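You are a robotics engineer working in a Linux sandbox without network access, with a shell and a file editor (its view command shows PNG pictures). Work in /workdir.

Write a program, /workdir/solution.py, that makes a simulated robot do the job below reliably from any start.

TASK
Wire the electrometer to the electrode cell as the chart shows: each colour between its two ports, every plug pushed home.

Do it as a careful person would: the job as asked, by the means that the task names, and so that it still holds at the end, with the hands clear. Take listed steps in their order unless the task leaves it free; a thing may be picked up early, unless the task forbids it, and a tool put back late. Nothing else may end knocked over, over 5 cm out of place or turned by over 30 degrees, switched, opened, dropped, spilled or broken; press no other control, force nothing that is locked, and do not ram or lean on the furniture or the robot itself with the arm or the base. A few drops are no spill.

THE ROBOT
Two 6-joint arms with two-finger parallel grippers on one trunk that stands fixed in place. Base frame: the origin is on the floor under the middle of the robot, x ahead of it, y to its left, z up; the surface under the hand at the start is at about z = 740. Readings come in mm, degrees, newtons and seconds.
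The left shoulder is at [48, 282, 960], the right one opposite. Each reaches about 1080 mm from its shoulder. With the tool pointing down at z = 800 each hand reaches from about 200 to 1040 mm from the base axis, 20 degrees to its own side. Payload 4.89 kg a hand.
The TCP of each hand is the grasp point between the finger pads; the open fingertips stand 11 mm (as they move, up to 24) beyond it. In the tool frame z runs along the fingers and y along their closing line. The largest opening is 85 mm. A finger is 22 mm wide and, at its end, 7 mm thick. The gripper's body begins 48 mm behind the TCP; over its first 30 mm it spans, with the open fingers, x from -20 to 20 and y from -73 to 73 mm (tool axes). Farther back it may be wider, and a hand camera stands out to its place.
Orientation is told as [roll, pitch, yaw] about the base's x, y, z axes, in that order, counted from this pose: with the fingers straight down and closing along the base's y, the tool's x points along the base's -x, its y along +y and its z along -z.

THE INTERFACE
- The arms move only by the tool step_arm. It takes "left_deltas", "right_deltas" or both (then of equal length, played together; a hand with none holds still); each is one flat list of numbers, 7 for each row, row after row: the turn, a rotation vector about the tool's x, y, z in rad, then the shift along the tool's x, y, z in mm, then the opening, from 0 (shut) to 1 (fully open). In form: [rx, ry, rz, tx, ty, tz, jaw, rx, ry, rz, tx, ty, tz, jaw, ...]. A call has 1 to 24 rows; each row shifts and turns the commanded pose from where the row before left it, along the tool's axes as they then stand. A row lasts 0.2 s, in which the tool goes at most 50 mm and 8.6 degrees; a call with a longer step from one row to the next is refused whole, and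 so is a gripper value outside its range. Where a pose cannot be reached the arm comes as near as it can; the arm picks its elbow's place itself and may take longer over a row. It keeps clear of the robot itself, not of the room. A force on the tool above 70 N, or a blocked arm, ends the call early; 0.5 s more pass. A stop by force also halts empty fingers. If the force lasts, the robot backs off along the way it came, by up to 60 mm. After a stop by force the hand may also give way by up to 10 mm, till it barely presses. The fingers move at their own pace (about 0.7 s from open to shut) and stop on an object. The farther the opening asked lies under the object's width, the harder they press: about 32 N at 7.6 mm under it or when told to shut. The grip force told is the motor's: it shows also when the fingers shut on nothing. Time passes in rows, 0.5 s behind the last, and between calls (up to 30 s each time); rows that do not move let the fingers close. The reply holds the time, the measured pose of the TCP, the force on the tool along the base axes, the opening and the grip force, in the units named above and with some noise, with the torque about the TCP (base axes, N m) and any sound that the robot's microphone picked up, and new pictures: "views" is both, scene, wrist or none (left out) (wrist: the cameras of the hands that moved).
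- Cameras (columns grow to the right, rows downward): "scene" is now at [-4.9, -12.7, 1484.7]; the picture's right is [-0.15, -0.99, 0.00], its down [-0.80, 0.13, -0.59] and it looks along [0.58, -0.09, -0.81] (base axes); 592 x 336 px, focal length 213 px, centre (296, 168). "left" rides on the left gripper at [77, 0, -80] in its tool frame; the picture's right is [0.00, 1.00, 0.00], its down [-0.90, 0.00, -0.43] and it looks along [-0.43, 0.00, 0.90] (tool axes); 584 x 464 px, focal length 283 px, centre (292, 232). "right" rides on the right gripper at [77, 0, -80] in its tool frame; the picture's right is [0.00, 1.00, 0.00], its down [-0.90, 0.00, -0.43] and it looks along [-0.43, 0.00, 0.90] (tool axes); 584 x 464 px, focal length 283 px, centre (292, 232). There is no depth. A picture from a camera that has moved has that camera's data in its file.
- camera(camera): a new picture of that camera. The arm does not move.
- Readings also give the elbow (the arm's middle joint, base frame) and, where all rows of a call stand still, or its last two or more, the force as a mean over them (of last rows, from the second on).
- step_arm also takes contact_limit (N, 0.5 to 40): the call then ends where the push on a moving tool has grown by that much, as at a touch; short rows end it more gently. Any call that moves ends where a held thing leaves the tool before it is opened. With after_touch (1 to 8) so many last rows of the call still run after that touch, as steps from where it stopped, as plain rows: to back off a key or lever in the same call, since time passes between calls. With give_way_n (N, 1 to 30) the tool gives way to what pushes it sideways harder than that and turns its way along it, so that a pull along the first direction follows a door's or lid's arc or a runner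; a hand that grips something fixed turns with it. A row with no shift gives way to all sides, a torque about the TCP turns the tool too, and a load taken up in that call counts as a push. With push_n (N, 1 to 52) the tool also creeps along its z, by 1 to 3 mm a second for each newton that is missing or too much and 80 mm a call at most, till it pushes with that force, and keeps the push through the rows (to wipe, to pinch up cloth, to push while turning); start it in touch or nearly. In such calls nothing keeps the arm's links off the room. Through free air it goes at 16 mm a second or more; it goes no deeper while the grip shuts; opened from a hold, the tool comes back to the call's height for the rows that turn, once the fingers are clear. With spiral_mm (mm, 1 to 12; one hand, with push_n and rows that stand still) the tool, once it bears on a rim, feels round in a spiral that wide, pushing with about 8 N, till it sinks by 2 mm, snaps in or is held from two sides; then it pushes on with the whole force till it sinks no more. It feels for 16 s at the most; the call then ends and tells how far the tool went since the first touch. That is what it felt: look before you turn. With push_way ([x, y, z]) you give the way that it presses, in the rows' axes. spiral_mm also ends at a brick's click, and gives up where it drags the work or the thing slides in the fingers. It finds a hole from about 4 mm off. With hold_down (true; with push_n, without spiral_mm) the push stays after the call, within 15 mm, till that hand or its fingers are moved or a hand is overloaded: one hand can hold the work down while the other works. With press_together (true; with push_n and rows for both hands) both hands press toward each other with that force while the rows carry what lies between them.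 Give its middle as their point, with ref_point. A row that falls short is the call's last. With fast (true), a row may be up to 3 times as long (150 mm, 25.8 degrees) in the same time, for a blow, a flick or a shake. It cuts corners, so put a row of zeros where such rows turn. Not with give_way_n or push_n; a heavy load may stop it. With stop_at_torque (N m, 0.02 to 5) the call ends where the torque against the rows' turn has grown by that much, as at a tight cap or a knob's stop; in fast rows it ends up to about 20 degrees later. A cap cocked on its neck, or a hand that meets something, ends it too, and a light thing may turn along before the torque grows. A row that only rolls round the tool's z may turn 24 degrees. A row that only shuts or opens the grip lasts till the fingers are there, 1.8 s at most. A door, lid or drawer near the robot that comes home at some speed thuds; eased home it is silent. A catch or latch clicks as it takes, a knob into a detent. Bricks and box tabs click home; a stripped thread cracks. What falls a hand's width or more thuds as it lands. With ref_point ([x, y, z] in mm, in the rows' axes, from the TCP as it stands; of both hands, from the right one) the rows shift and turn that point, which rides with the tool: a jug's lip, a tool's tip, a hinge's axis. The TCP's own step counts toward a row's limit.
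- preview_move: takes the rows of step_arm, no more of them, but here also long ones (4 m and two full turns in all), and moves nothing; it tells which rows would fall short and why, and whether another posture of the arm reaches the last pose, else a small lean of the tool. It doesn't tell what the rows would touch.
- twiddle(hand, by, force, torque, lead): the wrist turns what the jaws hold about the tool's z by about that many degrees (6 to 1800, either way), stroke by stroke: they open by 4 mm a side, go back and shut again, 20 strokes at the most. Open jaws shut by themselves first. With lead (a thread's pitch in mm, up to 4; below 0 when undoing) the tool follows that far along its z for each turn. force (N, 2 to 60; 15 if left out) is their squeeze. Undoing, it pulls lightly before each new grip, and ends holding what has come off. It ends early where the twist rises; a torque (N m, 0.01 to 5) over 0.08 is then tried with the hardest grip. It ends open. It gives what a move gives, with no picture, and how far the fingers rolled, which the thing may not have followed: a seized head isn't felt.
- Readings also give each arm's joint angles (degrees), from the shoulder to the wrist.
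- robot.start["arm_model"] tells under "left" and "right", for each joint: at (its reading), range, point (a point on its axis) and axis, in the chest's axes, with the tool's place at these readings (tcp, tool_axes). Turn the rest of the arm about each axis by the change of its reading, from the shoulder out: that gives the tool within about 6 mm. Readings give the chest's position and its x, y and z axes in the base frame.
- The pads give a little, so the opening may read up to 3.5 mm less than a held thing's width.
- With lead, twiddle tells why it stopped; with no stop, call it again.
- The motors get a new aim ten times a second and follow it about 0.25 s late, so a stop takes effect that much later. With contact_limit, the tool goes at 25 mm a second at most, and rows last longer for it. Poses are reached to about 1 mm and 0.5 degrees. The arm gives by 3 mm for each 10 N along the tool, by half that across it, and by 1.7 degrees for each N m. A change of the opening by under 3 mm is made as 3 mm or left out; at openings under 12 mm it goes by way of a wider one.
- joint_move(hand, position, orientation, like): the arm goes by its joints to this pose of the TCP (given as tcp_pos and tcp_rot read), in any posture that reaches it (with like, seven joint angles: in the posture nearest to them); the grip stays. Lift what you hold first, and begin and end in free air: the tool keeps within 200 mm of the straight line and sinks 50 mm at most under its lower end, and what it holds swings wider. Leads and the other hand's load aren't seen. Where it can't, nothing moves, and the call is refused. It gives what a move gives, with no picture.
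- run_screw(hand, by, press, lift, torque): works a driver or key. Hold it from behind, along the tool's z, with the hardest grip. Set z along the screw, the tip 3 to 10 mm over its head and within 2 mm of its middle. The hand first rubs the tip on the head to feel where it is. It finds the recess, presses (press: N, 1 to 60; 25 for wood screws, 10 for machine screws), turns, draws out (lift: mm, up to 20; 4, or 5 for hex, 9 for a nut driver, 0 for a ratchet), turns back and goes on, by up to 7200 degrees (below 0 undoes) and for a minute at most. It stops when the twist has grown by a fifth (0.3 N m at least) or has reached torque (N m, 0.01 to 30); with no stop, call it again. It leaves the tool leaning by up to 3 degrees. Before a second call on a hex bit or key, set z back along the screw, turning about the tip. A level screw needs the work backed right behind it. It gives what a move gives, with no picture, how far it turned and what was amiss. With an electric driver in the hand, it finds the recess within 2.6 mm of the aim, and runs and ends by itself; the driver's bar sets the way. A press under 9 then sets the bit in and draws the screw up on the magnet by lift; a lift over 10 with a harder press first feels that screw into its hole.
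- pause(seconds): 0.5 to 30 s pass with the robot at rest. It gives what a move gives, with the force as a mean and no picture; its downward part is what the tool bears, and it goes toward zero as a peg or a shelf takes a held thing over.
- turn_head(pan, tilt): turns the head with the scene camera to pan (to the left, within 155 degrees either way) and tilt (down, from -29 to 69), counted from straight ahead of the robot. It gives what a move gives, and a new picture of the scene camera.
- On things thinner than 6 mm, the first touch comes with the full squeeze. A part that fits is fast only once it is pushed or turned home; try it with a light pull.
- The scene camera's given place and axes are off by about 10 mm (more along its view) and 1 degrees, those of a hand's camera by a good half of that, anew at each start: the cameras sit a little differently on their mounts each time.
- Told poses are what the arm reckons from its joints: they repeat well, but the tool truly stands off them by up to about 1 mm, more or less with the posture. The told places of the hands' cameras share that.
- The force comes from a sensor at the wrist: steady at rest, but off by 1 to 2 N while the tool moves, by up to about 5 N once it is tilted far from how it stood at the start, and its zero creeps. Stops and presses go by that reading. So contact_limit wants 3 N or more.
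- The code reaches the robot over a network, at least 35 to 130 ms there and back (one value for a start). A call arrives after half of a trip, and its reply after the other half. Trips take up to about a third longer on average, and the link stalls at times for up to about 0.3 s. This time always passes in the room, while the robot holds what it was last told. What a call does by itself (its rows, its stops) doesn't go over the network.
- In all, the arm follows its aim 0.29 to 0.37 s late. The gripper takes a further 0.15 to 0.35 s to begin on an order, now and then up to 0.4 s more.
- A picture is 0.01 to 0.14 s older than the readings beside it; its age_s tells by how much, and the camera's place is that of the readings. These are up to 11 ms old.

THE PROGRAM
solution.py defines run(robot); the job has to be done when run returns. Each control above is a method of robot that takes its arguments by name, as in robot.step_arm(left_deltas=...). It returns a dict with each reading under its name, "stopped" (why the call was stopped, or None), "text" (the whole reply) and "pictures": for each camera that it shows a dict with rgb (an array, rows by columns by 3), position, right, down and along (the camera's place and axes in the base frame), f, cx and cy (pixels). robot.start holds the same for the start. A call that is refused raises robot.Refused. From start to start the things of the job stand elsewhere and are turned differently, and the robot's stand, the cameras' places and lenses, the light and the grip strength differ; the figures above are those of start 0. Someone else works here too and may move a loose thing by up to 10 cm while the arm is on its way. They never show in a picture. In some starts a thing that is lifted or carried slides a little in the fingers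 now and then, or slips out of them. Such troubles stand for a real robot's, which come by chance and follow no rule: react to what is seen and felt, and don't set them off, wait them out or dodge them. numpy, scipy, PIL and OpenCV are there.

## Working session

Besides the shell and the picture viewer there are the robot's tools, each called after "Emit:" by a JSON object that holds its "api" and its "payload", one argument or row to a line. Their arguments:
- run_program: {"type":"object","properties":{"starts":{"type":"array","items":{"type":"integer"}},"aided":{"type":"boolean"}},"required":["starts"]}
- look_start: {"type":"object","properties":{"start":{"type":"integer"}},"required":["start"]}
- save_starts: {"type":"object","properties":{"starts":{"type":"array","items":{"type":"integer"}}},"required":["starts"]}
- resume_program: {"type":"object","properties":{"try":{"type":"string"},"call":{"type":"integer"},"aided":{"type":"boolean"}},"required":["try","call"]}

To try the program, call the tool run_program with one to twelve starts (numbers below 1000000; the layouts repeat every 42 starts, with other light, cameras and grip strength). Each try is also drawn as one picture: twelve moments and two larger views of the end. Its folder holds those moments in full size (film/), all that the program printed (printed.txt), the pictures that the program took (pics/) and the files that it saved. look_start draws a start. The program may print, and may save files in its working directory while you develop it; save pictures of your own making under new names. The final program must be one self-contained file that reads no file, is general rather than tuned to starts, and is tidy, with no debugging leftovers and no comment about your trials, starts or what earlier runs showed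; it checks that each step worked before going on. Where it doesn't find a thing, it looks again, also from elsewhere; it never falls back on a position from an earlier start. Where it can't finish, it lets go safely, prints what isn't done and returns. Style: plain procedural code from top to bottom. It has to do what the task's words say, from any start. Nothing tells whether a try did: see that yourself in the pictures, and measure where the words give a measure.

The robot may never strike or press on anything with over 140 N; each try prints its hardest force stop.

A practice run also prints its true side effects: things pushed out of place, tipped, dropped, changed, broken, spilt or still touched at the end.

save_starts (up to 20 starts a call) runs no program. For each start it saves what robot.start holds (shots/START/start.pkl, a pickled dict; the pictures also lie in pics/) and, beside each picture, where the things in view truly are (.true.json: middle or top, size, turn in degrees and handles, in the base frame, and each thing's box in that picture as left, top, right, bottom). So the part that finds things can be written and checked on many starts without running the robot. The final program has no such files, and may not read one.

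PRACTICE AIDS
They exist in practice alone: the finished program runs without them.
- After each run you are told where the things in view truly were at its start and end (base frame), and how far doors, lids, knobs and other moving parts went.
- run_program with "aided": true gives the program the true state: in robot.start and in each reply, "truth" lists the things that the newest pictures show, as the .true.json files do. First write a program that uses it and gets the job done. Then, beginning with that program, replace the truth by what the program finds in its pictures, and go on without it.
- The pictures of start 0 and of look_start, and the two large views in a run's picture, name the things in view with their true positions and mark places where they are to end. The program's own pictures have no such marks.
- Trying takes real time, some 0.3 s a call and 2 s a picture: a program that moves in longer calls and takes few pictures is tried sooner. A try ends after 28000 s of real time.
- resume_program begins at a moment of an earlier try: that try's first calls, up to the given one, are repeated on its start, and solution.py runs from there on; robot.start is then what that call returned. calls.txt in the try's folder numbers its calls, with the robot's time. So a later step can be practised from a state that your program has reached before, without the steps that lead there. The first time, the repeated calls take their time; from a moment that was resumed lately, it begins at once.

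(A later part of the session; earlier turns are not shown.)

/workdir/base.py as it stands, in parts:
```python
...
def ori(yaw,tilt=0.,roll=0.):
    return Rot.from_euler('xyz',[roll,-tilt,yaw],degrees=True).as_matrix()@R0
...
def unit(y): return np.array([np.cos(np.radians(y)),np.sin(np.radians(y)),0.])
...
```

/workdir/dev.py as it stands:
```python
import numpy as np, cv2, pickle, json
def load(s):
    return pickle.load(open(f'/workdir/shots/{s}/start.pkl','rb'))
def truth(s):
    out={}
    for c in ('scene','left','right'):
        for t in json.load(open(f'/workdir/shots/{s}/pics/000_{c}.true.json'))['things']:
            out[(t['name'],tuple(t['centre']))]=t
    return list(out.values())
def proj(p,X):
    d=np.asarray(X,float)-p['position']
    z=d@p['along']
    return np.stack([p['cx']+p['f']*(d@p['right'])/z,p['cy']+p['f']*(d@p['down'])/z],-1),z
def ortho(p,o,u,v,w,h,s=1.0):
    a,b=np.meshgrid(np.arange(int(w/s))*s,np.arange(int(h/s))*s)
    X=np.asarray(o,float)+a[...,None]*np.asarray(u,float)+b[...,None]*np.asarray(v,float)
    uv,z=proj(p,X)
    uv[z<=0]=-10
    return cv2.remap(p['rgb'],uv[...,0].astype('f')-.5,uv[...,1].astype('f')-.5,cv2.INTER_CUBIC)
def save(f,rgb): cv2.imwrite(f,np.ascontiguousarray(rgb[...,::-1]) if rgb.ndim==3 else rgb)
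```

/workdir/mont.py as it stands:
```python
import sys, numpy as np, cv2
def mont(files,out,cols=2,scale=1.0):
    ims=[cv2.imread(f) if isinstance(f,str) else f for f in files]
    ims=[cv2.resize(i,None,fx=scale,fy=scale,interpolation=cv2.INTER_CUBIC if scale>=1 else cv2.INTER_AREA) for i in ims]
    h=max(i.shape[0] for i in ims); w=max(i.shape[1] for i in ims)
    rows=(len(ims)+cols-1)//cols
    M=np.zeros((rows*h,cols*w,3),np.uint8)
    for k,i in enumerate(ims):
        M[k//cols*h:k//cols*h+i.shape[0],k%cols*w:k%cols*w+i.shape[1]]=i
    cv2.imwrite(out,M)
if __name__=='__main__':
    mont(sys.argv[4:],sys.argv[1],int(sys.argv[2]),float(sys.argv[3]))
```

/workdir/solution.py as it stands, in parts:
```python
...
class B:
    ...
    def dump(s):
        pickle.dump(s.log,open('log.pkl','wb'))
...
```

```bash
cd /workdir; cat > t5.py <<'E'
from dev import *
from base import *
from mont import mont
L=dict(pickle.load(open('runs/004_start2/log.pkl','rb')))
q=np.array([5.0,-1.9,-11.4,.0149,-.0079,.0008])
def fix(p):
    p=dict(p); C=np.c_[p['right'],p['down'],p['along']]
    p['position']=p['position']+C@q[:3]; C=C@Rot.from_rotvec(q[3:]).as_matrix()
    p['right'],p['down'],p['along']=C.T
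    return p
def grid(im,s,st):
    for k in np.arange(0,im.shape[1],st/s): cv2.line(im,(int(k),0),(int(k),im.shape[0]),(255,0,255))
    for k in np.arange(0,im.shape[0],st/s): cv2.line(im,(0,int(k)),(im.shape[1],int(k)),(255,0,255))
    return im[...,::-1]
P0=fix(load(2)['pictures']['left']); P1=fix(L['chart']['pictures']['left'])
ims=[grid(ortho(p,[805,471.6+300,1250],[0,-1,0],[0,0,-1],600,450,1),1,50) for p in (P0,P1)]
ims+=[grid(ortho(p,[590.5+200,471.6+300,820],[0,-1,0],[-1,0,0],600,250,1),1,50) for p in (P0,P1)]
mont(ims,'v/a.png',2,1)
E
python3 t5.py
```

```text
(no output)
```

View /workdir/v/a.png

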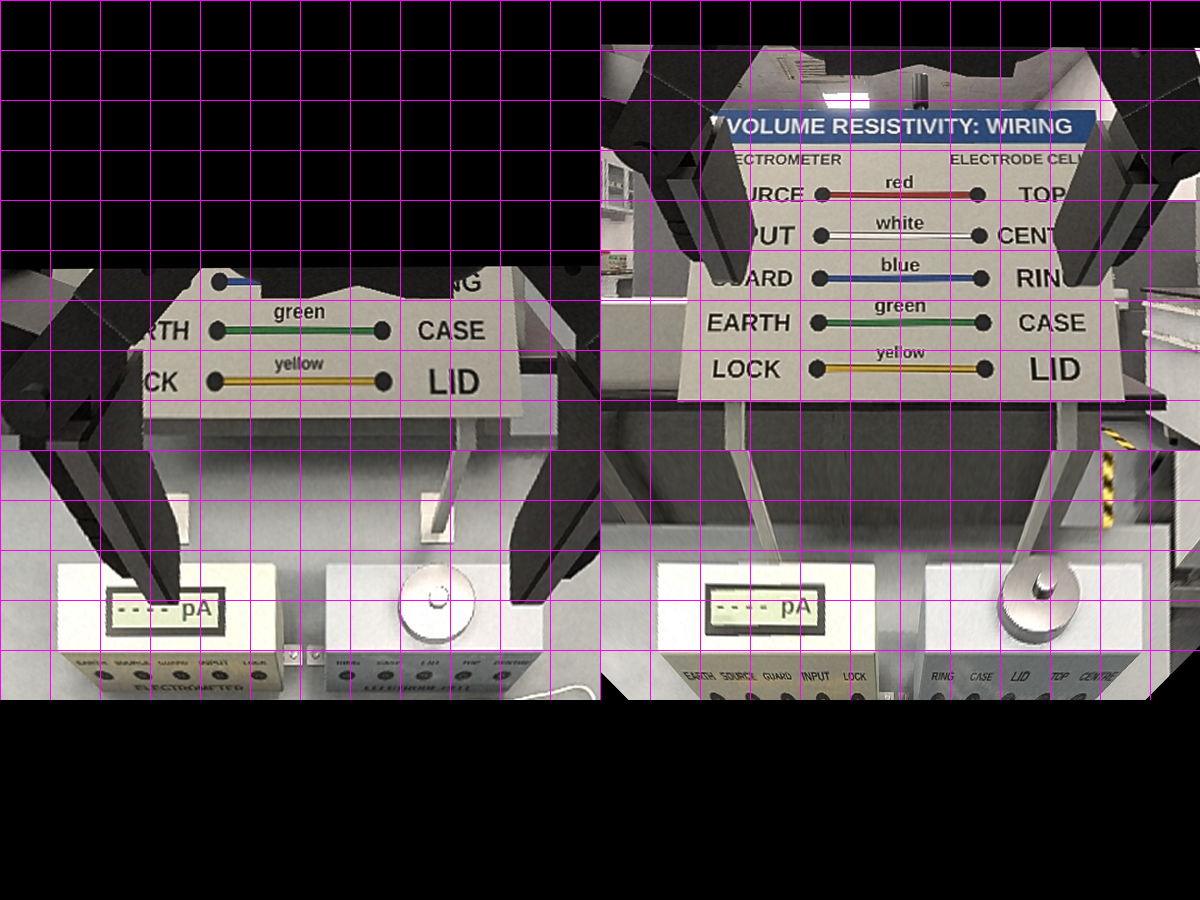

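```bash
cd /workdir; cat > t6.py <<'E'
exec(open('t5.py').read().split('ims=')[0])
def ray(p,c,r):
    X=np.array([805,771.6-c,1250.-r]); d=X-p['position']; return p['position'],d/np.linalg.norm(d)
def tri(rs):
    A=sum(np.eye(3)-np.outer(d,d) for o,d in rs); b=sum((np.eye(3)-np.outer(d,d))@o for o,d in rs); return np.linalg.solve(A,b)
for a,b in (((215.5,381),(217.5,369)),((384,381.5),(385.5,369)),((217.5,330.5),(219,323)),((382.5,331),(383.5,323)),((219.5,282),(220,278.5))):
    print(tri([ray(P0,*a),ray(P1,*b)]).round(1))
for c,r in ((222.5,194.5),(378,194.5)):
    o,d=ray(P1,c,r); o2,d2=ray(P1,378,194.5)
o,d=ray(P1,222.5,194.5); 
for t in (815,825,835): print(o+d*(t-o[0])/d[0], o2+d2*(t-o2[0])/d2[0])
E
python3 t6.py
cat > t7.py <<'E'
from dev import *
from base import *
def fk(m,q):
    R=np.eye(3); t=np.zeros(3); A=[]; P=[]
    for k in (0,1,3,4,5,6):
        a=np.array(m['axis'][k]); p=np.array(m['point'][k])
        A.append(R@a); P.append(R@p+t)
        Rk=Rot.from_rotvec(a*np.radians(q[k]-m['at'][k])).as_matrix()
        t=R@(p-Rk@p)+t; R=R@Rk
    return R@np.array(m['tcp'])+t+[0,0,960],R@np.array(m['tool_axes']).T,np.array(A),np.array(P)+[0,0,960]
def ik(m,p,R):
    q=np.array(m['at'],float); idx=[0,1,3,4,5,6]
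    for it in range(60):
        x,Q,A,P=fk(m,q)
        e=np.r_[p-x,200*Rot.from_matrix(R@Q.T).as_rotvec()]
        if np.linalg.norm(e)<.2: break
        J=np.r_[np.cross(A,x-P).T,200*A.T]
        dq=np.linalg.solve(J.T@J+100*np.eye(6),J.T@e)
        q[idx]+=np.degrees(dq*min(1,.4/abs(dq).max()))
    return q[idx].round(),round(np.linalg.norm(e),1)
if __name__=='__main__':
  rough=pickle.load(open('rough.pkl','rb'))
  for s in (27,2,22,28,0,1,8,23,13,5):
    m=load(s)['arm_model']['left']; _,x,y,yaw=rough[s]; o=np.array([x,y,0]); n=unit(yaw); r=unit(yaw-90)
    print(s,x,y,yaw)
    for name,S,D,Z,Y,T in (('EARTH',-221,22,796,0,10),('CENTRE',221,22,796,0,10),('blue',-350,100,765,90,10),('red',-50,210,765,-90,10),('green',50,205,765,90,10),('mid0',0,200,765,0,10),('far',330,60,765,-90,10),('view',135,70,880,0,25),('chart',80,120,1130,0,35),('surv',0,120,950,0,0)):
        q,e=ik(m,o+S*r-D*n+[0,0,Z],ori(yaw+Y,T))
        if e>.3 or q[2]>150 or q[2]<30 or abs(q[5])>150 or q[3]>200: print('   ',name,q,e)
E
python3 t7.py
```

```text
[781.1 550.5 886.7]
[780.3 391.  886.9]
[789.6 550.5 929.2]
[788.7 391.3 929.3]
[797.7 550.5 971.8]
[ 815.          550.44704688 1056.78296313] [ 815.          391.67701746 1056.78296313]
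[ 825.          551.79409375 1058.06592626] [ 825.          389.75403491 1058.06592626]
[ 835.          553.14114063 1059.3488894 ] [ 835.          387.83105237 1059.3488894 ]
27 490.0 366.0 0.0
    red [ -47.   -9.  167.  151.   83. -137.] 0.0
    green [  3.   5. 161. 165. 100.  93.] 0.0
    mid0 [-27.  10. 174. 193.  85. -27.] 0.1
2 586.0 471.0 0.0
    green [-17.  12. 152. 167. 100.  73.] 0.0
    mid0 [-38.  12. 158. 178.  84. -37.] 0.0
22 601.0 528.0 0.0
    mid0 [-45.  14. 153. 174.  83. -44.] 0.0
28 637.0 381.0 0.0
0 634.0 -54.0 -45.0
1 640.0 -132.0 -45.0
8 724.0 -42.0 -45.0
23 787.0 24.0 -45.0
13 739.0 -3.0 -45.0
5 721.0 90.0 -45.0
```

```bash
mkdir -p /workdir/src; cd /workdir; cat > src/a_head.py <<'E'
"""Wire the electrometer to the electrode cell as the chart shows.

One hand does the job.  It finds the two rows of ports, calibrates its camera on them, reads
the chart and the port labels, and then takes the plugs one by one from the bench to their ports.

Places are given in the bench frame, in mm: the origin is on the bench top, midway between the
two boxes and in the plane of their front panels; x points into the boxes, y to the left, z up.
A pose of the hand is (x, y, z, yaw, tilt, roll); at tilt > 0 the fingers point forward.
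"""
from itertools import combinations, permutations, product
from types import SimpleNamespace

import cv2
import numpy as np
from scipy.ndimage import map_coordinates
from scipy.optimize import least_squares, minimize
from scipy.spatial.transform import Rotation

# The equipment.
PITCH = 43.0
PORT_Y = np.array([side * 135.0 - k * PITCH for side in (1, -1) for k in range(-2, 3)])
PORT_Z = 38.0
PORT_RADIUS = 9.0
PLUG_RADIUS = 6.5
BODY_END = 16.0  # lengths along a plug count from the middle of its body
RELIEF_END = -28.0
PIN_END = 34.0
COLOURS = ("red", "green", "blue", "yellow", "white")

# The robot.
BENCH_HEIGHT = 740.0
FULL_OPENING = 85.0
FINGERTIP = 23.5  # how far the nearly shut fingers stand beyond the TCP
TOOL_DOWN = np.diag([-1.0, 1.0, -1.0])
JOINTS = [0, 1, 3, 4, 5, 6]
X, Y, Z = np.eye(3)


class Stuck(Exception):
    """The job cannot be carried on."""


E
cat > src/b_geom.py <<'E'
# ---------------------------------------------------------------- geometry and motion

def heading(yaw):
    return np.array([np.cos(np.radians(yaw)), np.sin(np.radians(yaw)), 0.0])


def wrap(angle):
    return (angle + 180.0) % 360.0 - 180.0


def spin(yaw):
    return Rotation.from_euler("z", yaw, degrees=True).as_matrix()


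def tool_axes(yaw, tilt, roll):
    return Rotation.from_euler("xyz", [roll, -tilt, yaw], degrees=True).as_matrix() @ TOOL_DOWN


def to_base(s, pose):
    return s.origin + spin(s.yaw) @ np.array(pose[:3], float), spin(s.yaw) @ tool_axes(*pose[3:])


def told_pose(reply, hand):
    roll, pitch, yaw = reply[hand + "_tcp_rot"]
    return np.array(reply[hand + "_tcp_pos"], float), tool_axes(yaw, -pitch, roll)


def hand_place(s):
    """The measured place and axes of the tool in the bench frame."""
    place, axes = told_pose(s.reply, s.hand)
    return spin(-s.yaw) @ (place - s.origin), spin(-s.yaw) @ axes


def hand_pose(s):
    place, axes = hand_place(s)
    roll, pitch, yaw = Rotation.from_matrix(axes @ TOOL_DOWN).as_euler("xyz", degrees=True)
    return np.r_[place, s.pose[3] + wrap(yaw - s.pose[3]), -pitch, roll]


def hand_force(s):
    return spin(-s.yaw) @ np.array(s.reply[s.hand + "_wrist_force"], float)


def grip_width(s):
    return s.reply[s.hand + "_grip_width"]


def take_hand(s, hand):
    """Make this hand the one that the moves are for."""
    s.hand = hand
    s.aim = told_pose(s.reply, hand)
    s.opening = min(grip_width(s), FULL_OPENING)
    s.pose = np.zeros(6)
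    s.pose = hand_pose(s)


def set_frame(s, shift, turn):
    """Move the bench frame by a shift and a turn given in its present axes."""
    s.origin = s.origin + spin(s.yaw) @ shift
    s.yaw += turn
    s.pose = np.r_[spin(-turn) @ (s.pose[:3] - shift), s.pose[3] - turn, s.pose[4:]]


def move(s, *poses, opening=None, pace=45.0, rest=0, look=False, touching=False, **options):
    """Go through the poses at pace mm a row, then stand still for rest rows.

    Returns whether the hand went all the way.  With look, s.view is a new picture.
    """
    if opening is not None:
        s.opening = opening
    path = []
    for pose in poses:
        way = np.array(pose, float) - s.pose
        count = int(max(1, np.ceil(np.linalg.norm(way[:3]) / pace), np.ceil(np.linalg.norm(way[3:]) / 7.5)))
        path += [s.pose + way * (k + 1) / count for k in range(count)]
        s.pose = path[-1]
    path += [s.pose] * rest
    for first in range(0, len(path), 24):
        rows = []
        for pose in path[first:first + 24]:
            place, axes = to_base(s, pose)
            rows += [*Rotation.from_matrix(s.aim[1].T @ axes).as_rotvec(), *(s.aim[1].T @ (place - s.aim[0])),
                     s.opening / FULL_OPENING]
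            s.aim = place, axes
        if look and first + 24 >= len(path):
            options["views"] = "wrist"
        s.reply = s.robot.step_arm(**{s.hand + "_deltas": [float(v) for v in rows]}, **options)
        s.heard += [line for line in s.reply["text"].splitlines() if line.startswith("heard")]
        if s.reply["stopped"]:
            break
    place, axes = told_pose(s.reply, s.hand)
    miss = place - s.aim[0]
    twist = Rotation.from_matrix(s.aim[1].T @ axes).as_rotvec()
    arrived = not s.reply["stopped"] and (touching or (np.linalg.norm(miss) < 4 and np.linalg.norm(twist) < 0.03))
    if s.reply["stopped"] or not arrived:
        s.aim = place, axes
        s.pose = hand_pose(s)
    elif not touching:
        miss, twist = np.clip(miss, -2, 2), np.clip(twist, -0.01, 0.01)
        s.aim = s.aim[0] + 0.4 * miss, s.aim[1] @ Rotation.from_rotvec(0.4 * twist).as_matrix()
    if look:
        pictures = s.reply.get("pictures") or {}
        if s.hand not in pictures:
            pictures = s.robot.camera(camera=s.hand)["pictures"]
        s.picture = pictures[s.hand]
        s.view = make_view(s, s.picture, s.mount)
    return arrived


def solve_arm(s, pose, angles):
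    """Joint angles that give the pose, beginning from these, and how far they miss it."""
    model = s.robot.start["arm_model"][s.hand]
    place, axes = to_base(s, pose)
    place = place - s.robot.start["chest position"]
    angles = np.array(angles, float)
    for _ in range(40):
        turned, shifted, hinges, pivots = np.eye(3), np.zeros(3), [], []
        for joint, change in zip(JOINTS, np.radians(angles - model["at"])[JOINTS]):
            axis, point = np.array(model["axis"][joint]), np.array(model["point"][joint])
            hinges.append(turned @ axis)
            pivots.append(turned @ point + shifted)
            step = cv2.Rodrigues(axis * change)[0]
            shifted = shifted + turned @ (point - step @ point)
            turned = turned @ step
        tcp = turned @ model["tcp"] + shifted
        twist = Rotation.from_matrix(axes @ np.array(model["tool_axes"]) @ turned.T).as_rotvec()
        error = np.r_[place - tcp, 200 * twist]
        if np.linalg.norm(error) < 0.5:
            break
        jacobian = np.r_[np.cross(hinges, tcp - np.array(pivots)).T, 200 * np.array(hinges).T]
        change = np.linalg.solve(jacobian.T @ jacobian + 100 * np.eye(6), jacobian.T @ error)
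        angles[JOINTS] += np.degrees(change * min(1.0, 0.4 / np.abs(change).max()))
    return angles, np.linalg.norm(error)


def within_reach(s, pose):
    """The pose with its yaw counted the way that the wrist can turn, or None if out of reach."""
    model = s.robot.start["arm_model"][s.hand]
    angles, _ = solve_arm(s, [*pose[:3], 0.0, 0.0, 0.0], model["at"])
    sense = np.sign(model["axis"][6][2])
    wrist = wrap(angles[6] + sense * pose[3])
    pose = np.r_[pose[:3], sense * (wrist - angles[6]), pose[4:]]
    angles[6] = wrist
    angles, miss = solve_arm(s, pose, angles)
    low, high = np.array(model["range"])[JOINTS].T
    inside = np.all((angles[JOINTS] > low + 2) & (angles[JOINTS] < high - 2)) and angles[3] > 12
    return pose if miss < 1 and inside else None


def nearest_reachable(s, pose):
    """The pose, made more upright and brought toward the middle of the bench if the arm needs that."""
    for share, pull in product((1.0, 0.6, 0.0), (0.0, 0.15, 0.3)):
        trial = np.array(pose, float)
        trial[4:] *= share
        trial[:2] += pull * (np.array([-60.0, 0.0]) - trial[:2])
        trial = within_reach(s, trial)
        if trial is not None:
            return trial
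    return np.array(pose, float)


def look_from(s, pose, opening=None):
    move(s, nearest_reachable(s, pose), opening=opening, rest=1, look=True)
    return s.view


# ---------------------------------------------------------------- pictures

def make_view(s, picture, mount=np.zeros(6)):
    """A picture with its camera in the bench frame; mount corrects the camera's place and turn."""
    axes = spin(-s.yaw) @ np.column_stack([picture["right"], picture["down"], picture["along"]])
    return SimpleNamespace(rgb=np.asarray(picture["rgb"], np.float32), f=picture["f"], tints=None,
                           centre=np.array([picture["cx"], picture["cy"]]) - 0.5,
                           eye=spin(-s.yaw) @ (picture["position"] - s.origin) + axes @ mount[:3],
                           axes=axes @ cv2.Rodrigues(mount[3:])[0])


def project(view, points):
    local = (points - view.eye) @ view.axes
    return view.centre + view.f * local[..., :2] / np.maximum(local[..., 2:], 1e-3)


def plane_map(view, corner, across, down):
    """The homography from the pixels of a plane, spanned by two steps from a corner, to the picture."""
    lens = np.array([[view.f, 0, view.centre[0]], [0, view.f, view.centre[1]], [0, 0, 1]])
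    return lens @ view.axes.T @ np.column_stack([across, down, corner - view.eye])


def flatten(view, image, corner, across, down, size, outside=0):
    """The image as it falls on a plane, size = (columns, rows) steps large."""
    return cv2.warpPerspective(image, plane_map(view, np.asarray(corner, float), across, down), size,
                               flags=cv2.INTER_LINEAR | cv2.WARP_INVERSE_MAP, borderValue=(outside,) * 4)


def blur(image, sigma):
    return cv2.GaussianBlur(image, (0, 0), sigma)


def shifted(image, columns, rows):
    """The image's values so many columns and rows away from each pixel."""
    return cv2.warpAffine(image, np.array([[1.0, 0, columns], [0, 1.0, rows]]), image.shape[::-1],
                          flags=cv2.INTER_NEAREST | cv2.WARP_INVERSE_MAP)


def peaks(score, spacing, least):
    """Rows and columns of the local maxima, the highest first."""
    rows, columns = np.nonzero((score == cv2.dilate(score, np.ones((spacing, spacing)))) & (score > least))
    order = np.argsort(-score[rows, columns])
    return list(zip(rows[order], columns[order]))


def find_discs(view, corner, across, down, size, radius):
    """The middles of the dark discs of this radius (in steps) on a plane."""
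    grey = flatten(view, view.rgb.mean(axis=2), corner, across, down, size)
    level = np.log(blur(grey, 1.0) + 8)
    slope_v, slope_u = np.gradient(level)
    strength = np.hypot(slope_u, slope_v) + 0.025
    v, u = np.mgrid[-int(radius) - 5:int(radius) + 6, -int(radius) - 5:int(radius) + 6]
    ring = np.exp(-(np.hypot(u, v) - radius) ** 2 / 4.5)
    ring /= ring.sum() * np.maximum(np.hypot(u, v), 1)
    score = cv2.filter2D(slope_u / strength, -1, ring * u) + cv2.filter2D(slope_v / strength, -1, ring * v)
    angles = np.linspace(0, 2 * np.pi, 64, endpoint=False)[:, None]
    terms = np.hstack([np.cos(angles), np.sin(angles), angles ** 0, np.cos(2 * angles), np.sin(2 * angles)])
    found = []
    for row, column in peaks(score, int(2 * radius) | 1, 0.25)[:24]:
        middle, rim = np.array([column, row], float), radius
        for _ in range(3):
            radii = rim + np.linspace(-4, 4, 33)
            rays = map_coordinates(level, [middle[1] + np.sin(angles) * radii, middle[0] + np.cos(angles) * radii], order=1)
            rise = np.clip(np.gradient(rays, axis=1), 0, None) ** 3 + 1e-12
            edge = (rise * radii).sum(axis=1) / rise.sum(axis=1)
            weight = np.ones(len(edge))
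            for _ in range(4):
                fit = np.linalg.lstsq(terms * weight[:, None], edge * weight, rcond=None)[0]
                weight = 1 / np.sqrt(1 + ((terms @ fit - edge) / 0.4) ** 2)
            middle, rim = middle + fit[:2], fit[2]
        if np.percentile(np.abs(terms @ fit - edge), 85) < 1.0 and abs(rim / radius - 1) < 0.2:
            found.append(corner + middle[0] * across + middle[1] * down)
    return np.array(found).reshape(-1, 3)


E
cat > src/c_find.py <<'E'
# ---------------------------------------------------------------- finding the ports

def guess_bench(s, pictures):
    """Likely places (x, y, yaw) of the bench frame in the base frame: two rows of five dark spots under bright tops."""
    base = SimpleNamespace(origin=np.zeros(3), yaw=0.0)
    step, corner, size = 3.0, np.array([100.0, -1000.0, BENCH_HEIGHT + PORT_Z]), (350, 667)
    maps = []
    for picture in pictures:
        view = make_view(base, picture)
        grey = view.rgb.mean(axis=2)
        ports = flatten(view, grey, corner, step * X, step * Y, size)
        level = np.log(ports + 15)
        spots = (blur(level, 13 / step) - blur(level, 4 / step)) * cv2.erode(np.uint8(ports > 0), np.ones((9, 9)))
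        maps.append((spots, np.log(blur(flatten(view, grey, corner + 40 * Z, step * X, step * Y, size), 5 / step) + 15)))
    guesses = []
    for yaw in np.arange(-90.0, 91.0, 3.0):
        inward, along = heading(yaw)[:2] / step, heading(yaw + 90)[:2] / step
        total = np.zeros(size[::-1], np.float32)
        for spots, tops in maps:
            between = np.maximum(shifted(spots, *PITCH / 2 * along), shifted(spots, *-PITCH / 2 * along)).clip(0)
            bright = np.minimum(shifted(tops, *10 * inward), shifted(tops, *70 * inward)) - shifted(tops, *-14 * inward)
            port = np.clip((spots - between) / 0.08, -0.25, 1) * (0.4 + np.clip(2 * bright, 0, 0.6))
            row = sum(shifted(port, *k * PITCH * along) for k in range(-2, 3))
            row = cv2.dilate(row.clip(0) ** 2, np.ones((3, 3)))
            total += cv2.dilate(shifted(row, *PORT_Y[2] * along) + shifted(row, *PORT_Y[7] * along), np.ones((9, 9)))
        total = blur(total, 2)
        guesses += [(total[v, u], corner[0] + step * u, corner[1] + step * v, yaw) for v, u in peaks(total, 41, 0)[:3]]
    places = []
    for _, x, y, yaw in sorted(guesses, reverse=True):
        if all(np.hypot(x - p[0], y - p[1]) > 120 or abs(yaw - p[2]) > 20 for p in places):
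            places.append((x, y, yaw))
    return places[:3]


def choose_hand(s):
    """Work with the arm that stands nearer to the leads; draw the other one back to its own side."""
    corners = [to_base(s, [-150, y, 0, 0, 0, 0])[0][:2] for y in (-250, 370)]
    pivots = {hand: np.array(model["point"][0][:2]) for hand, model in s.robot.start["arm_model"].items()}
    worker, idle = sorted(pivots, key=lambda hand: max(np.linalg.norm(c - pivots[hand]) for c in corners))
    take_hand(s, idle)
    rest = [pivots[idle][0] + 340, pivots[idle][1] * 1.1, BENCH_HEIGHT + 360]
    move(s, np.r_[spin(-s.yaw) @ (rest - s.origin), s.pose[3:]])
    take_hand(s, worker)


def panel_discs(view):
    return find_discs(view, np.array([0.0, 340.0, 110.0]), -0.5 * Y, -0.5 * Z, (1360, 300), 2 * PORT_RADIUS)


def match_rows(view):
    """The shift and turn of the bench frame that put the most ports on discs in the view, and their number."""
    discs = panel_discs(view)
    discs = view.eye + (discs - view.eye) * ((PORT_Z - view.eye[2]) / (discs[:, 2:] - view.eye[2]))
    spots = discs[:, 0] + 1j * discs[:, 1]
    best = 0, np.zeros(3), 0.0
    for (a, b), (i, j) in product(permutations(spots, 2), combinations(range(10), 2)):
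        scale = (a - b) / (1j * (PORT_Y[i] - PORT_Y[j]))
        if j - i < 3 or abs(abs(scale) - 1) > 0.08 or abs(np.angle(scale)) > 0.35:
            continue
        middle = a - scale * 1j * PORT_Y[i]
        gaps = np.abs(middle + scale * 1j * PORT_Y[:, None] - spots).min(axis=1)
        count = np.sum(np.where(gaps < 4, 1 - gaps / 40, 0))
        if count > best[0]:
            best = count, np.array([middle.real, middle.imag, 0.0]), np.degrees(np.angle(scale))
    return best


def find_bench(s):
    """Set the bench frame from the first pictures, and confirm it with a closer look."""
    pictures = list(s.robot.start["pictures"].values())
    pan, tilt = s.robot.start["head pan, tilt"]
    for turn in (0, -25, 25):
        if turn:
            pictures = [s.robot.turn_head(pan=pan + turn, tilt=tilt)["pictures"]["scene"], s.picture]
        for x, y, yaw in guess_bench(s, pictures):
            s.origin, s.yaw = np.array([x, y, BENCH_HEIGHT]), yaw
            choose_hand(s)
            for pose in ([-150, 0, 260, 0, 18, 0], [-190, 40, 260, 0, 20, 0]):
                count, shift, twist = match_rows(look_from(s, pose, FULL_OPENING))
                if count > 7.2:
                    set_frame(s, shift, twist)
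                    return
    raise Stuck("the ports were not found")


def port_places(boxes):
    """The ten ports, from the place and yaw of the middle port of each box."""
    return np.array([box[:3] - k * PITCH * heading(box[3] + 90) for box in boxes.reshape(2, 4) for k in range(-2, 3)])


def calibrate(s):
    """Fit the camera's mount and the places of the ports to pictures of the ports from many sides."""
    poses = [[-85, 135, 150, 0, 22, 0], [-50, 135, 100, 0, 10, 0], [-95, 30, 150, 40, 15, 0],
             [-95, -30, 150, -40, 15, 0], [-50, -135, 100, 0, 10, 0], [-85, -135, 150, 0, 22, 0],
             [-60, 0, 150, 0, 42, 0]]
    spare = [[-100, 80, 130, 20, 25, 0], [-100, -80, 130, -20, 25, 0], [-120, 0, 200, 0, 25, 0]]
    boxes = np.array([0, PORT_Y[2], PORT_Z, 0, 0, PORT_Y[7], PORT_Z, 0])
    pictures, sightings = [], []

    def misses(unknown):
        ports = port_places(unknown[6:])
        errors = [(project(make_view(s, picture, unknown[:6]), ports[seen]) - pixels).ravel()
                  for picture, seen, pixels in sightings]
        return np.concatenate(errors + [unknown[:3] / 30, unknown[3:6] / 0.05, (unknown[6:] - boxes) / 100])

    for number, pose in enumerate([None] + poses + spare):
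        if pose is not None:
            look_from(s, pose)
        pictures.append(s.picture)
        view = make_view(s, s.picture, s.mount)
        discs = panel_discs(view)
        gaps = np.linalg.norm(project(view, port_places(boxes))[:, None] - project(view, discs), axis=2)
        scale = view.f / np.linalg.norm(port_places(boxes) - view.eye, axis=1)
        seen = np.nonzero(gaps.min(axis=1, initial=1e3) < 14 * scale)[0]
        if len(seen) >= 2:
            sightings.append((s.picture, seen, project(view, discs)[gaps.argmin(axis=1)[seen]]))
        if not sightings:
            continue
        fit = least_squares(misses, np.r_[s.mount, boxes], loss="soft_l1", f_scale=0.3, x_scale="jac")
        s.mount, boxes = fit.x[:6], fit.x[6:]
        if number >= len(poses) and len(sightings) >= len(poses) and np.percentile(np.abs(fit.fun), 80) < 1:
            break
    else:
        raise Stuck("the camera could not be calibrated on the ports")
    ports = port_places(boxes)
    shift = ports.mean(axis=0) - PORT_Z * Z
    turn = np.degrees(np.arctan2(ports[9, 0] - ports[0, 0], ports[0, 1] - ports[9, 1]))
    set_frame(s, shift, turn)
    s.ports = (ports - shift) @ spin(turn)
    return [make_view(s, picture, s.mount) for picture in pictures]


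E
cat > src/z_run.py <<'E'
def run(robot):
    s = SimpleNamespace(robot=robot, reply=robot.start, mount=np.zeros(6), heard=[])
    find_bench(s)
    print('bench',s.origin,s.yaw)
    views=calibrate(s)
    print('cal',s.origin.round(1),round(s.yaw,2),s.mount.round(4),s.ports[[0,4,5,9]].round(1).tolist())
    note(s,'cal')
    for y in (-90,90):
        look_from(s,[-110,y,380,0,38,0]); note(s,'chart')
    for y in (170,-170):
        look_from(s,[-120,y,225,0,4,0],20); note(s,'survey')
    for y in (-85,60):
        look_from(s,[-20,y,110,0,0,0],20); note(s,'close')
E
cat > src/harness.py <<'E'


# ======== development harness
import pickle, time, traceback
LOG=[]
def note(s,tag,**kw):
    LOG.append(dict(kind='note',tag=tag,call=CALLS[0],origin=s.origin.copy(),yaw=s.yaw,mount=s.mount.copy(),ports=getattr(s,'ports',None),pic=LAST[0],**kw))
CALLS=[0]; LAST=[None]
class Spy:
    def __init__(self,robot):
        self._r=robot; self.start=robot.start; self.Refused=robot.Refused
        LOG.append(dict(kind='start',reply=self._slim(robot.start)))
    def _slim(self,r):
        r=dict(r)
        if r.get('pictures'):
            r['pictures']={k:{**v,'rgb':cv2.imencode('.png',np.asarray(v['rgb']))[1]} for k,v in r['pictures'].items()}
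            LAST[0]=len(LOG)
        return r
    def __getattr__(self,name):
        def call(**kw):
            r=getattr(self._r,name)(**kw); CALLS[0]+=1
            LOG.append(dict(kind='call',name=name,call=CALLS[0],args=kw,reply=self._slim(r)))
            return r
        return call
_run=run
def run(robot):
    t0=time.time()
    try:
        _run(Spy(robot))
    finally:
        pickle.dump(LOG,open('log.pkl','wb'))
        print('real %.0f cpu %.0f'%(time.time()-t0,time.process_time()))
E
cat > build.sh <<'E'
cd /workdir; cat src/[a-g]_*.py src/z_run.py src/harness.py > solution.py; python3 -c "import ast;ast.parse(open('/workdir/solution.py').read())"
E
sh build.sh; python3 -c "
import solution as S, dev, time, numpy as np
for k in (0,8,18,29,13):
    d=dev.load(k); t=time.time(); print(k,[tuple(int(v) for v in g) for g in S.guess_bench(None,list(d['pictures'].values()))],time.time()-t)
"
```

```text
0 [(640, -52, -45), (817, 134, -42), (457, -238, -45)] 2.8170599937438965
8 [(721, -43, -45), (895, 152, -42), (550, -235, -39)] 3.26802134513855
18 [(553, 467, 0), (571, 197, 0), (742, 50, 87)] 3.5184056758880615
29 [(709, -61, -45), (907, 128, -48), (517, -268, -39)] 3.036329507827759
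13 [(739, -1, -45), (919, 191, -42), (550, -193, -45)] 2.8273122310638428
```

Emit:
{"api": "run_program", "payload": {
  "starts": [7,8,27],
  "aided": true
}}

```text
start 7: the program ran to its end; ended at 38 s after 15 calls; force stops 0; side effects: none; picture: runs/008_start7/film.png
truly, at the start (base frame, mm): red test lead middle [416.0, 759.0, 743.0]; red plug middle [421.0, 598.0, 746.0], turned -29.0 degrees; red plug middle [388.0, 611.0, 746.0], turned 164.0 degrees; white test lead middle [507.0, 255.0, 743.0]; white plug middle [513.0, 416.0, 746.0], turned 165.0 degrees; white plug middle [548.0, 411.0, 746.0], turned 32.0 degrees; blue test lead middle [475.0, 638.0, 743.0]; blue plug middle [457.0, 799.0, 746.0], turned 167.0 degrees; blue plug middle [493.0, 799.0, 746.0], turned 7.0 degrees; green test lead middle [427.0, 238.0, 743.0]; green plug middle [395.0, 396.0, 746.0], turned 179.0 degrees; green plug middle [430.0, 399.0, 746.0], turned 46.0 degrees; yellow test lead middle [545.0, 730.0, 743.0]; yellow plug middle [560.0, 567.0, 746.0], turned 175.0 degrees; yellow plug middle [525.0, 574.0, 746.0], turned 172.0 degrees; air filter middle [480.0, 933.0, 760.0], turned -90.0 degrees
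truly, at the end (base frame, mm): white test lead middle [507.0, 255.0, 743.0]; white plug middle [513.0, 416.0, 746.0], turned 165.0 degrees; white plug middle [548.0, 411.0, 746.0], turned 32.0 degrees; blue test lead middle [475.0, 638.0, 743.0]; green test lead middle [427.0, 238.0, 743.0]; yellow test lead middle [545.0, 730.0, 743.0]; yellow plug middle [560.0, 567.0, 746.0], turned 175.0 degrees; yellow plug middle [525.0, 574.0, 746.0], turned 172.0 degrees
bench [580.95873987 465.30715058 740.        ] 0.12197736996799334
cal [590.1 470.5 739.6] -0.15 [ 5.4036e+00  4.8888e+00  1.8628e+01 -3.2000e-03  2.0000e-04  3.3000e-03] [[0.0, 220.8, 38.0], [-0.0, 48.8, 38.0], [-0.0, -48.8, 38.0], [0.0, -220.8, 38.0]]
real 55 cpu 8

start 8: the program ran to its end; ended at 38 s after 15 calls; force stops 0; side effects: none; picture: runs/008_start8/film.png
truly, at the start (base frame, mm): red test lead middle [771.0, 219.0, 743.0]; red plug middle [648.0, 115.0, 746.0], turned -57.0 degrees; red plug middle [626.0, 146.0, 746.0], turned 133.0 degrees; white test lead middle [491.0, -190.0, 743.0]; white plug middle [580.0, -54.0, 746.0], turned 131.0 degrees; white plug middle [607.0, -77.0, 746.0], turned 16.0 degrees; blue test lead middle [751.0, 147.0, 743.0]; blue plug middle [844.0, 277.0, 746.0], turned 129.0 degrees; blue plug middle [878.0, 252.0, 746.0], turned -40.0 degrees; green test lead middle [398.0, -83.0, 743.0]; green plug middle [510.0, 33.0, 746.0], turned 120.0 degrees; green plug middle [533.0, 6.0, 746.0], turned 5.0 degrees; yellow test lead middle [829.0, 121.0, 743.0]; yellow plug middle [726.0, -3.0, 746.0], turned 151.0 degrees; yellow plug middle [701.0, 23.0, 746.0], turned 141.0 degrees
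truly, at the end (base frame, mm): red test lead middle [771.0, 219.0, 743.0]; red plug middle [648.0, 115.0, 746.0], turned -57.0 degrees; red plug middle [626.0, 146.0, 746.0], turned 133.0 degrees; white test lead middle [491.0, -190.0, 743.0]; white plug middle [580.0, -54.0, 746.0], turned 131.0 degrees; white plug middle [607.0, -77.0, 746.0], turned 16.0 degrees; blue test lead middle [751.0, 147.0, 743.0]; green test lead middle [398.0, -83.0, 743.0]; green plug middle [510.0, 33.0, 746.0], turned 120.0 degrees; green plug middle [533.0, 6.0, 746.0], turned 5.0 degrees; yellow test lead middle [829.0, 121.0, 743.0]; yellow plug middle [726.0, -3.0, 746.0], turned 151.0 degrees; yellow plug middle [701.0, 23.0, 746.0], turned 141.0 degrees; dial thermometer middle [1000.0, 271.0, 791.0], turned -135.0 degrees
bench [714.13205775 -45.22689098 740.        ] -45.35127384042264
cal [714.5 -47.4 740.6] -44.98 [-2.6420e-01  2.7179e+00 -5.5698e+00  1.5000e-03 -1.4000e-03 -4.0000e-03] [[-0.0, 221.0, 38.2], [-0.1, 49.0, 38.2], [0.2, -49.0, 37.8], [-0.0, -221.0, 37.8]]
real 53 cpu 8

start 27: the program ran to its end; ended at 39 s after 15 calls; force stops 0; side effects: none; picture: runs/008_start27/film.png
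truly, at the start (base frame, mm): red test lead middle [279.0, 683.0, 743.0]; red plug middle [318.0, 526.0, 746.0], turned -2.0 degrees; red plug middle [283.0, 521.0, 746.0], turned -162.0 degrees; white test lead middle [457.0, 143.0, 743.0]; white plug middle [416.0, 300.0, 746.0], turned -178.0 degrees; white plug middle [452.0, 305.0, 746.0], turned 48.0 degrees; blue test lead middle [357.0, 558.0, 743.0]; blue plug middle [354.0, 720.0, 746.0], turned 154.0 degrees; blue plug middle [390.0, 717.0, 746.0], turned -2.0 degrees; green test lead middle [255.0, 247.0, 733.0]; green plug middle [284.0, 405.0, 746.0], turned -19.0 degrees; green plug middle [318.0, 393.0, 746.0], turned -19.0 degrees; yellow test lead middle [421.0, 583.0, 743.0]; yellow plug middle [452.0, 424.0, 746.0], turned -150.0 degrees; yellow plug middle [416.0, 422.0, 746.0], turned -165.0 degrees; air filter middle [380.0, 903.0, 760.0], turned -90.0 degrees
truly, at the end (base frame, mm): red test lead middle [279.0, 683.0, 743.0]; white test lead middle [457.0, 143.0, 743.0]; white plug middle [416.0, 300.0, 746.0], turned -178.0 degrees; white plug middle [452.0, 305.0, 746.0], turned 48.0 degrees; blue test lead middle [357.0, 558.0, 743.0]; green test lead middle [255.0, 247.0, 733.0]; green plug middle [318.0, 393.0, 746.0], turned -19.0 degrees; yellow test lead middle [421.0, 583.0, 743.0]; yellow plug middle [452.0, 424.0, 746.0], turned -150.0 degrees; yellow plug middle [416.0, 422.0, 746.0], turned -165.0 degrees
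bench [487.51604536 365.86305814 740.        ] -0.05651325565628806
cal [489.3 371.2 738.7] 0.07 [-1.4268e+00 -4.9612e+00  4.8013e+00 -1.2900e-02  1.3200e-02 -2.3000e-03] [[-0.0, 221.1, 38.0], [0.0, 49.1, 38.0], [0.0, -49.1, 38.0], [-0.0, -221.1, 38.0]]
real 56 cpu 8
```

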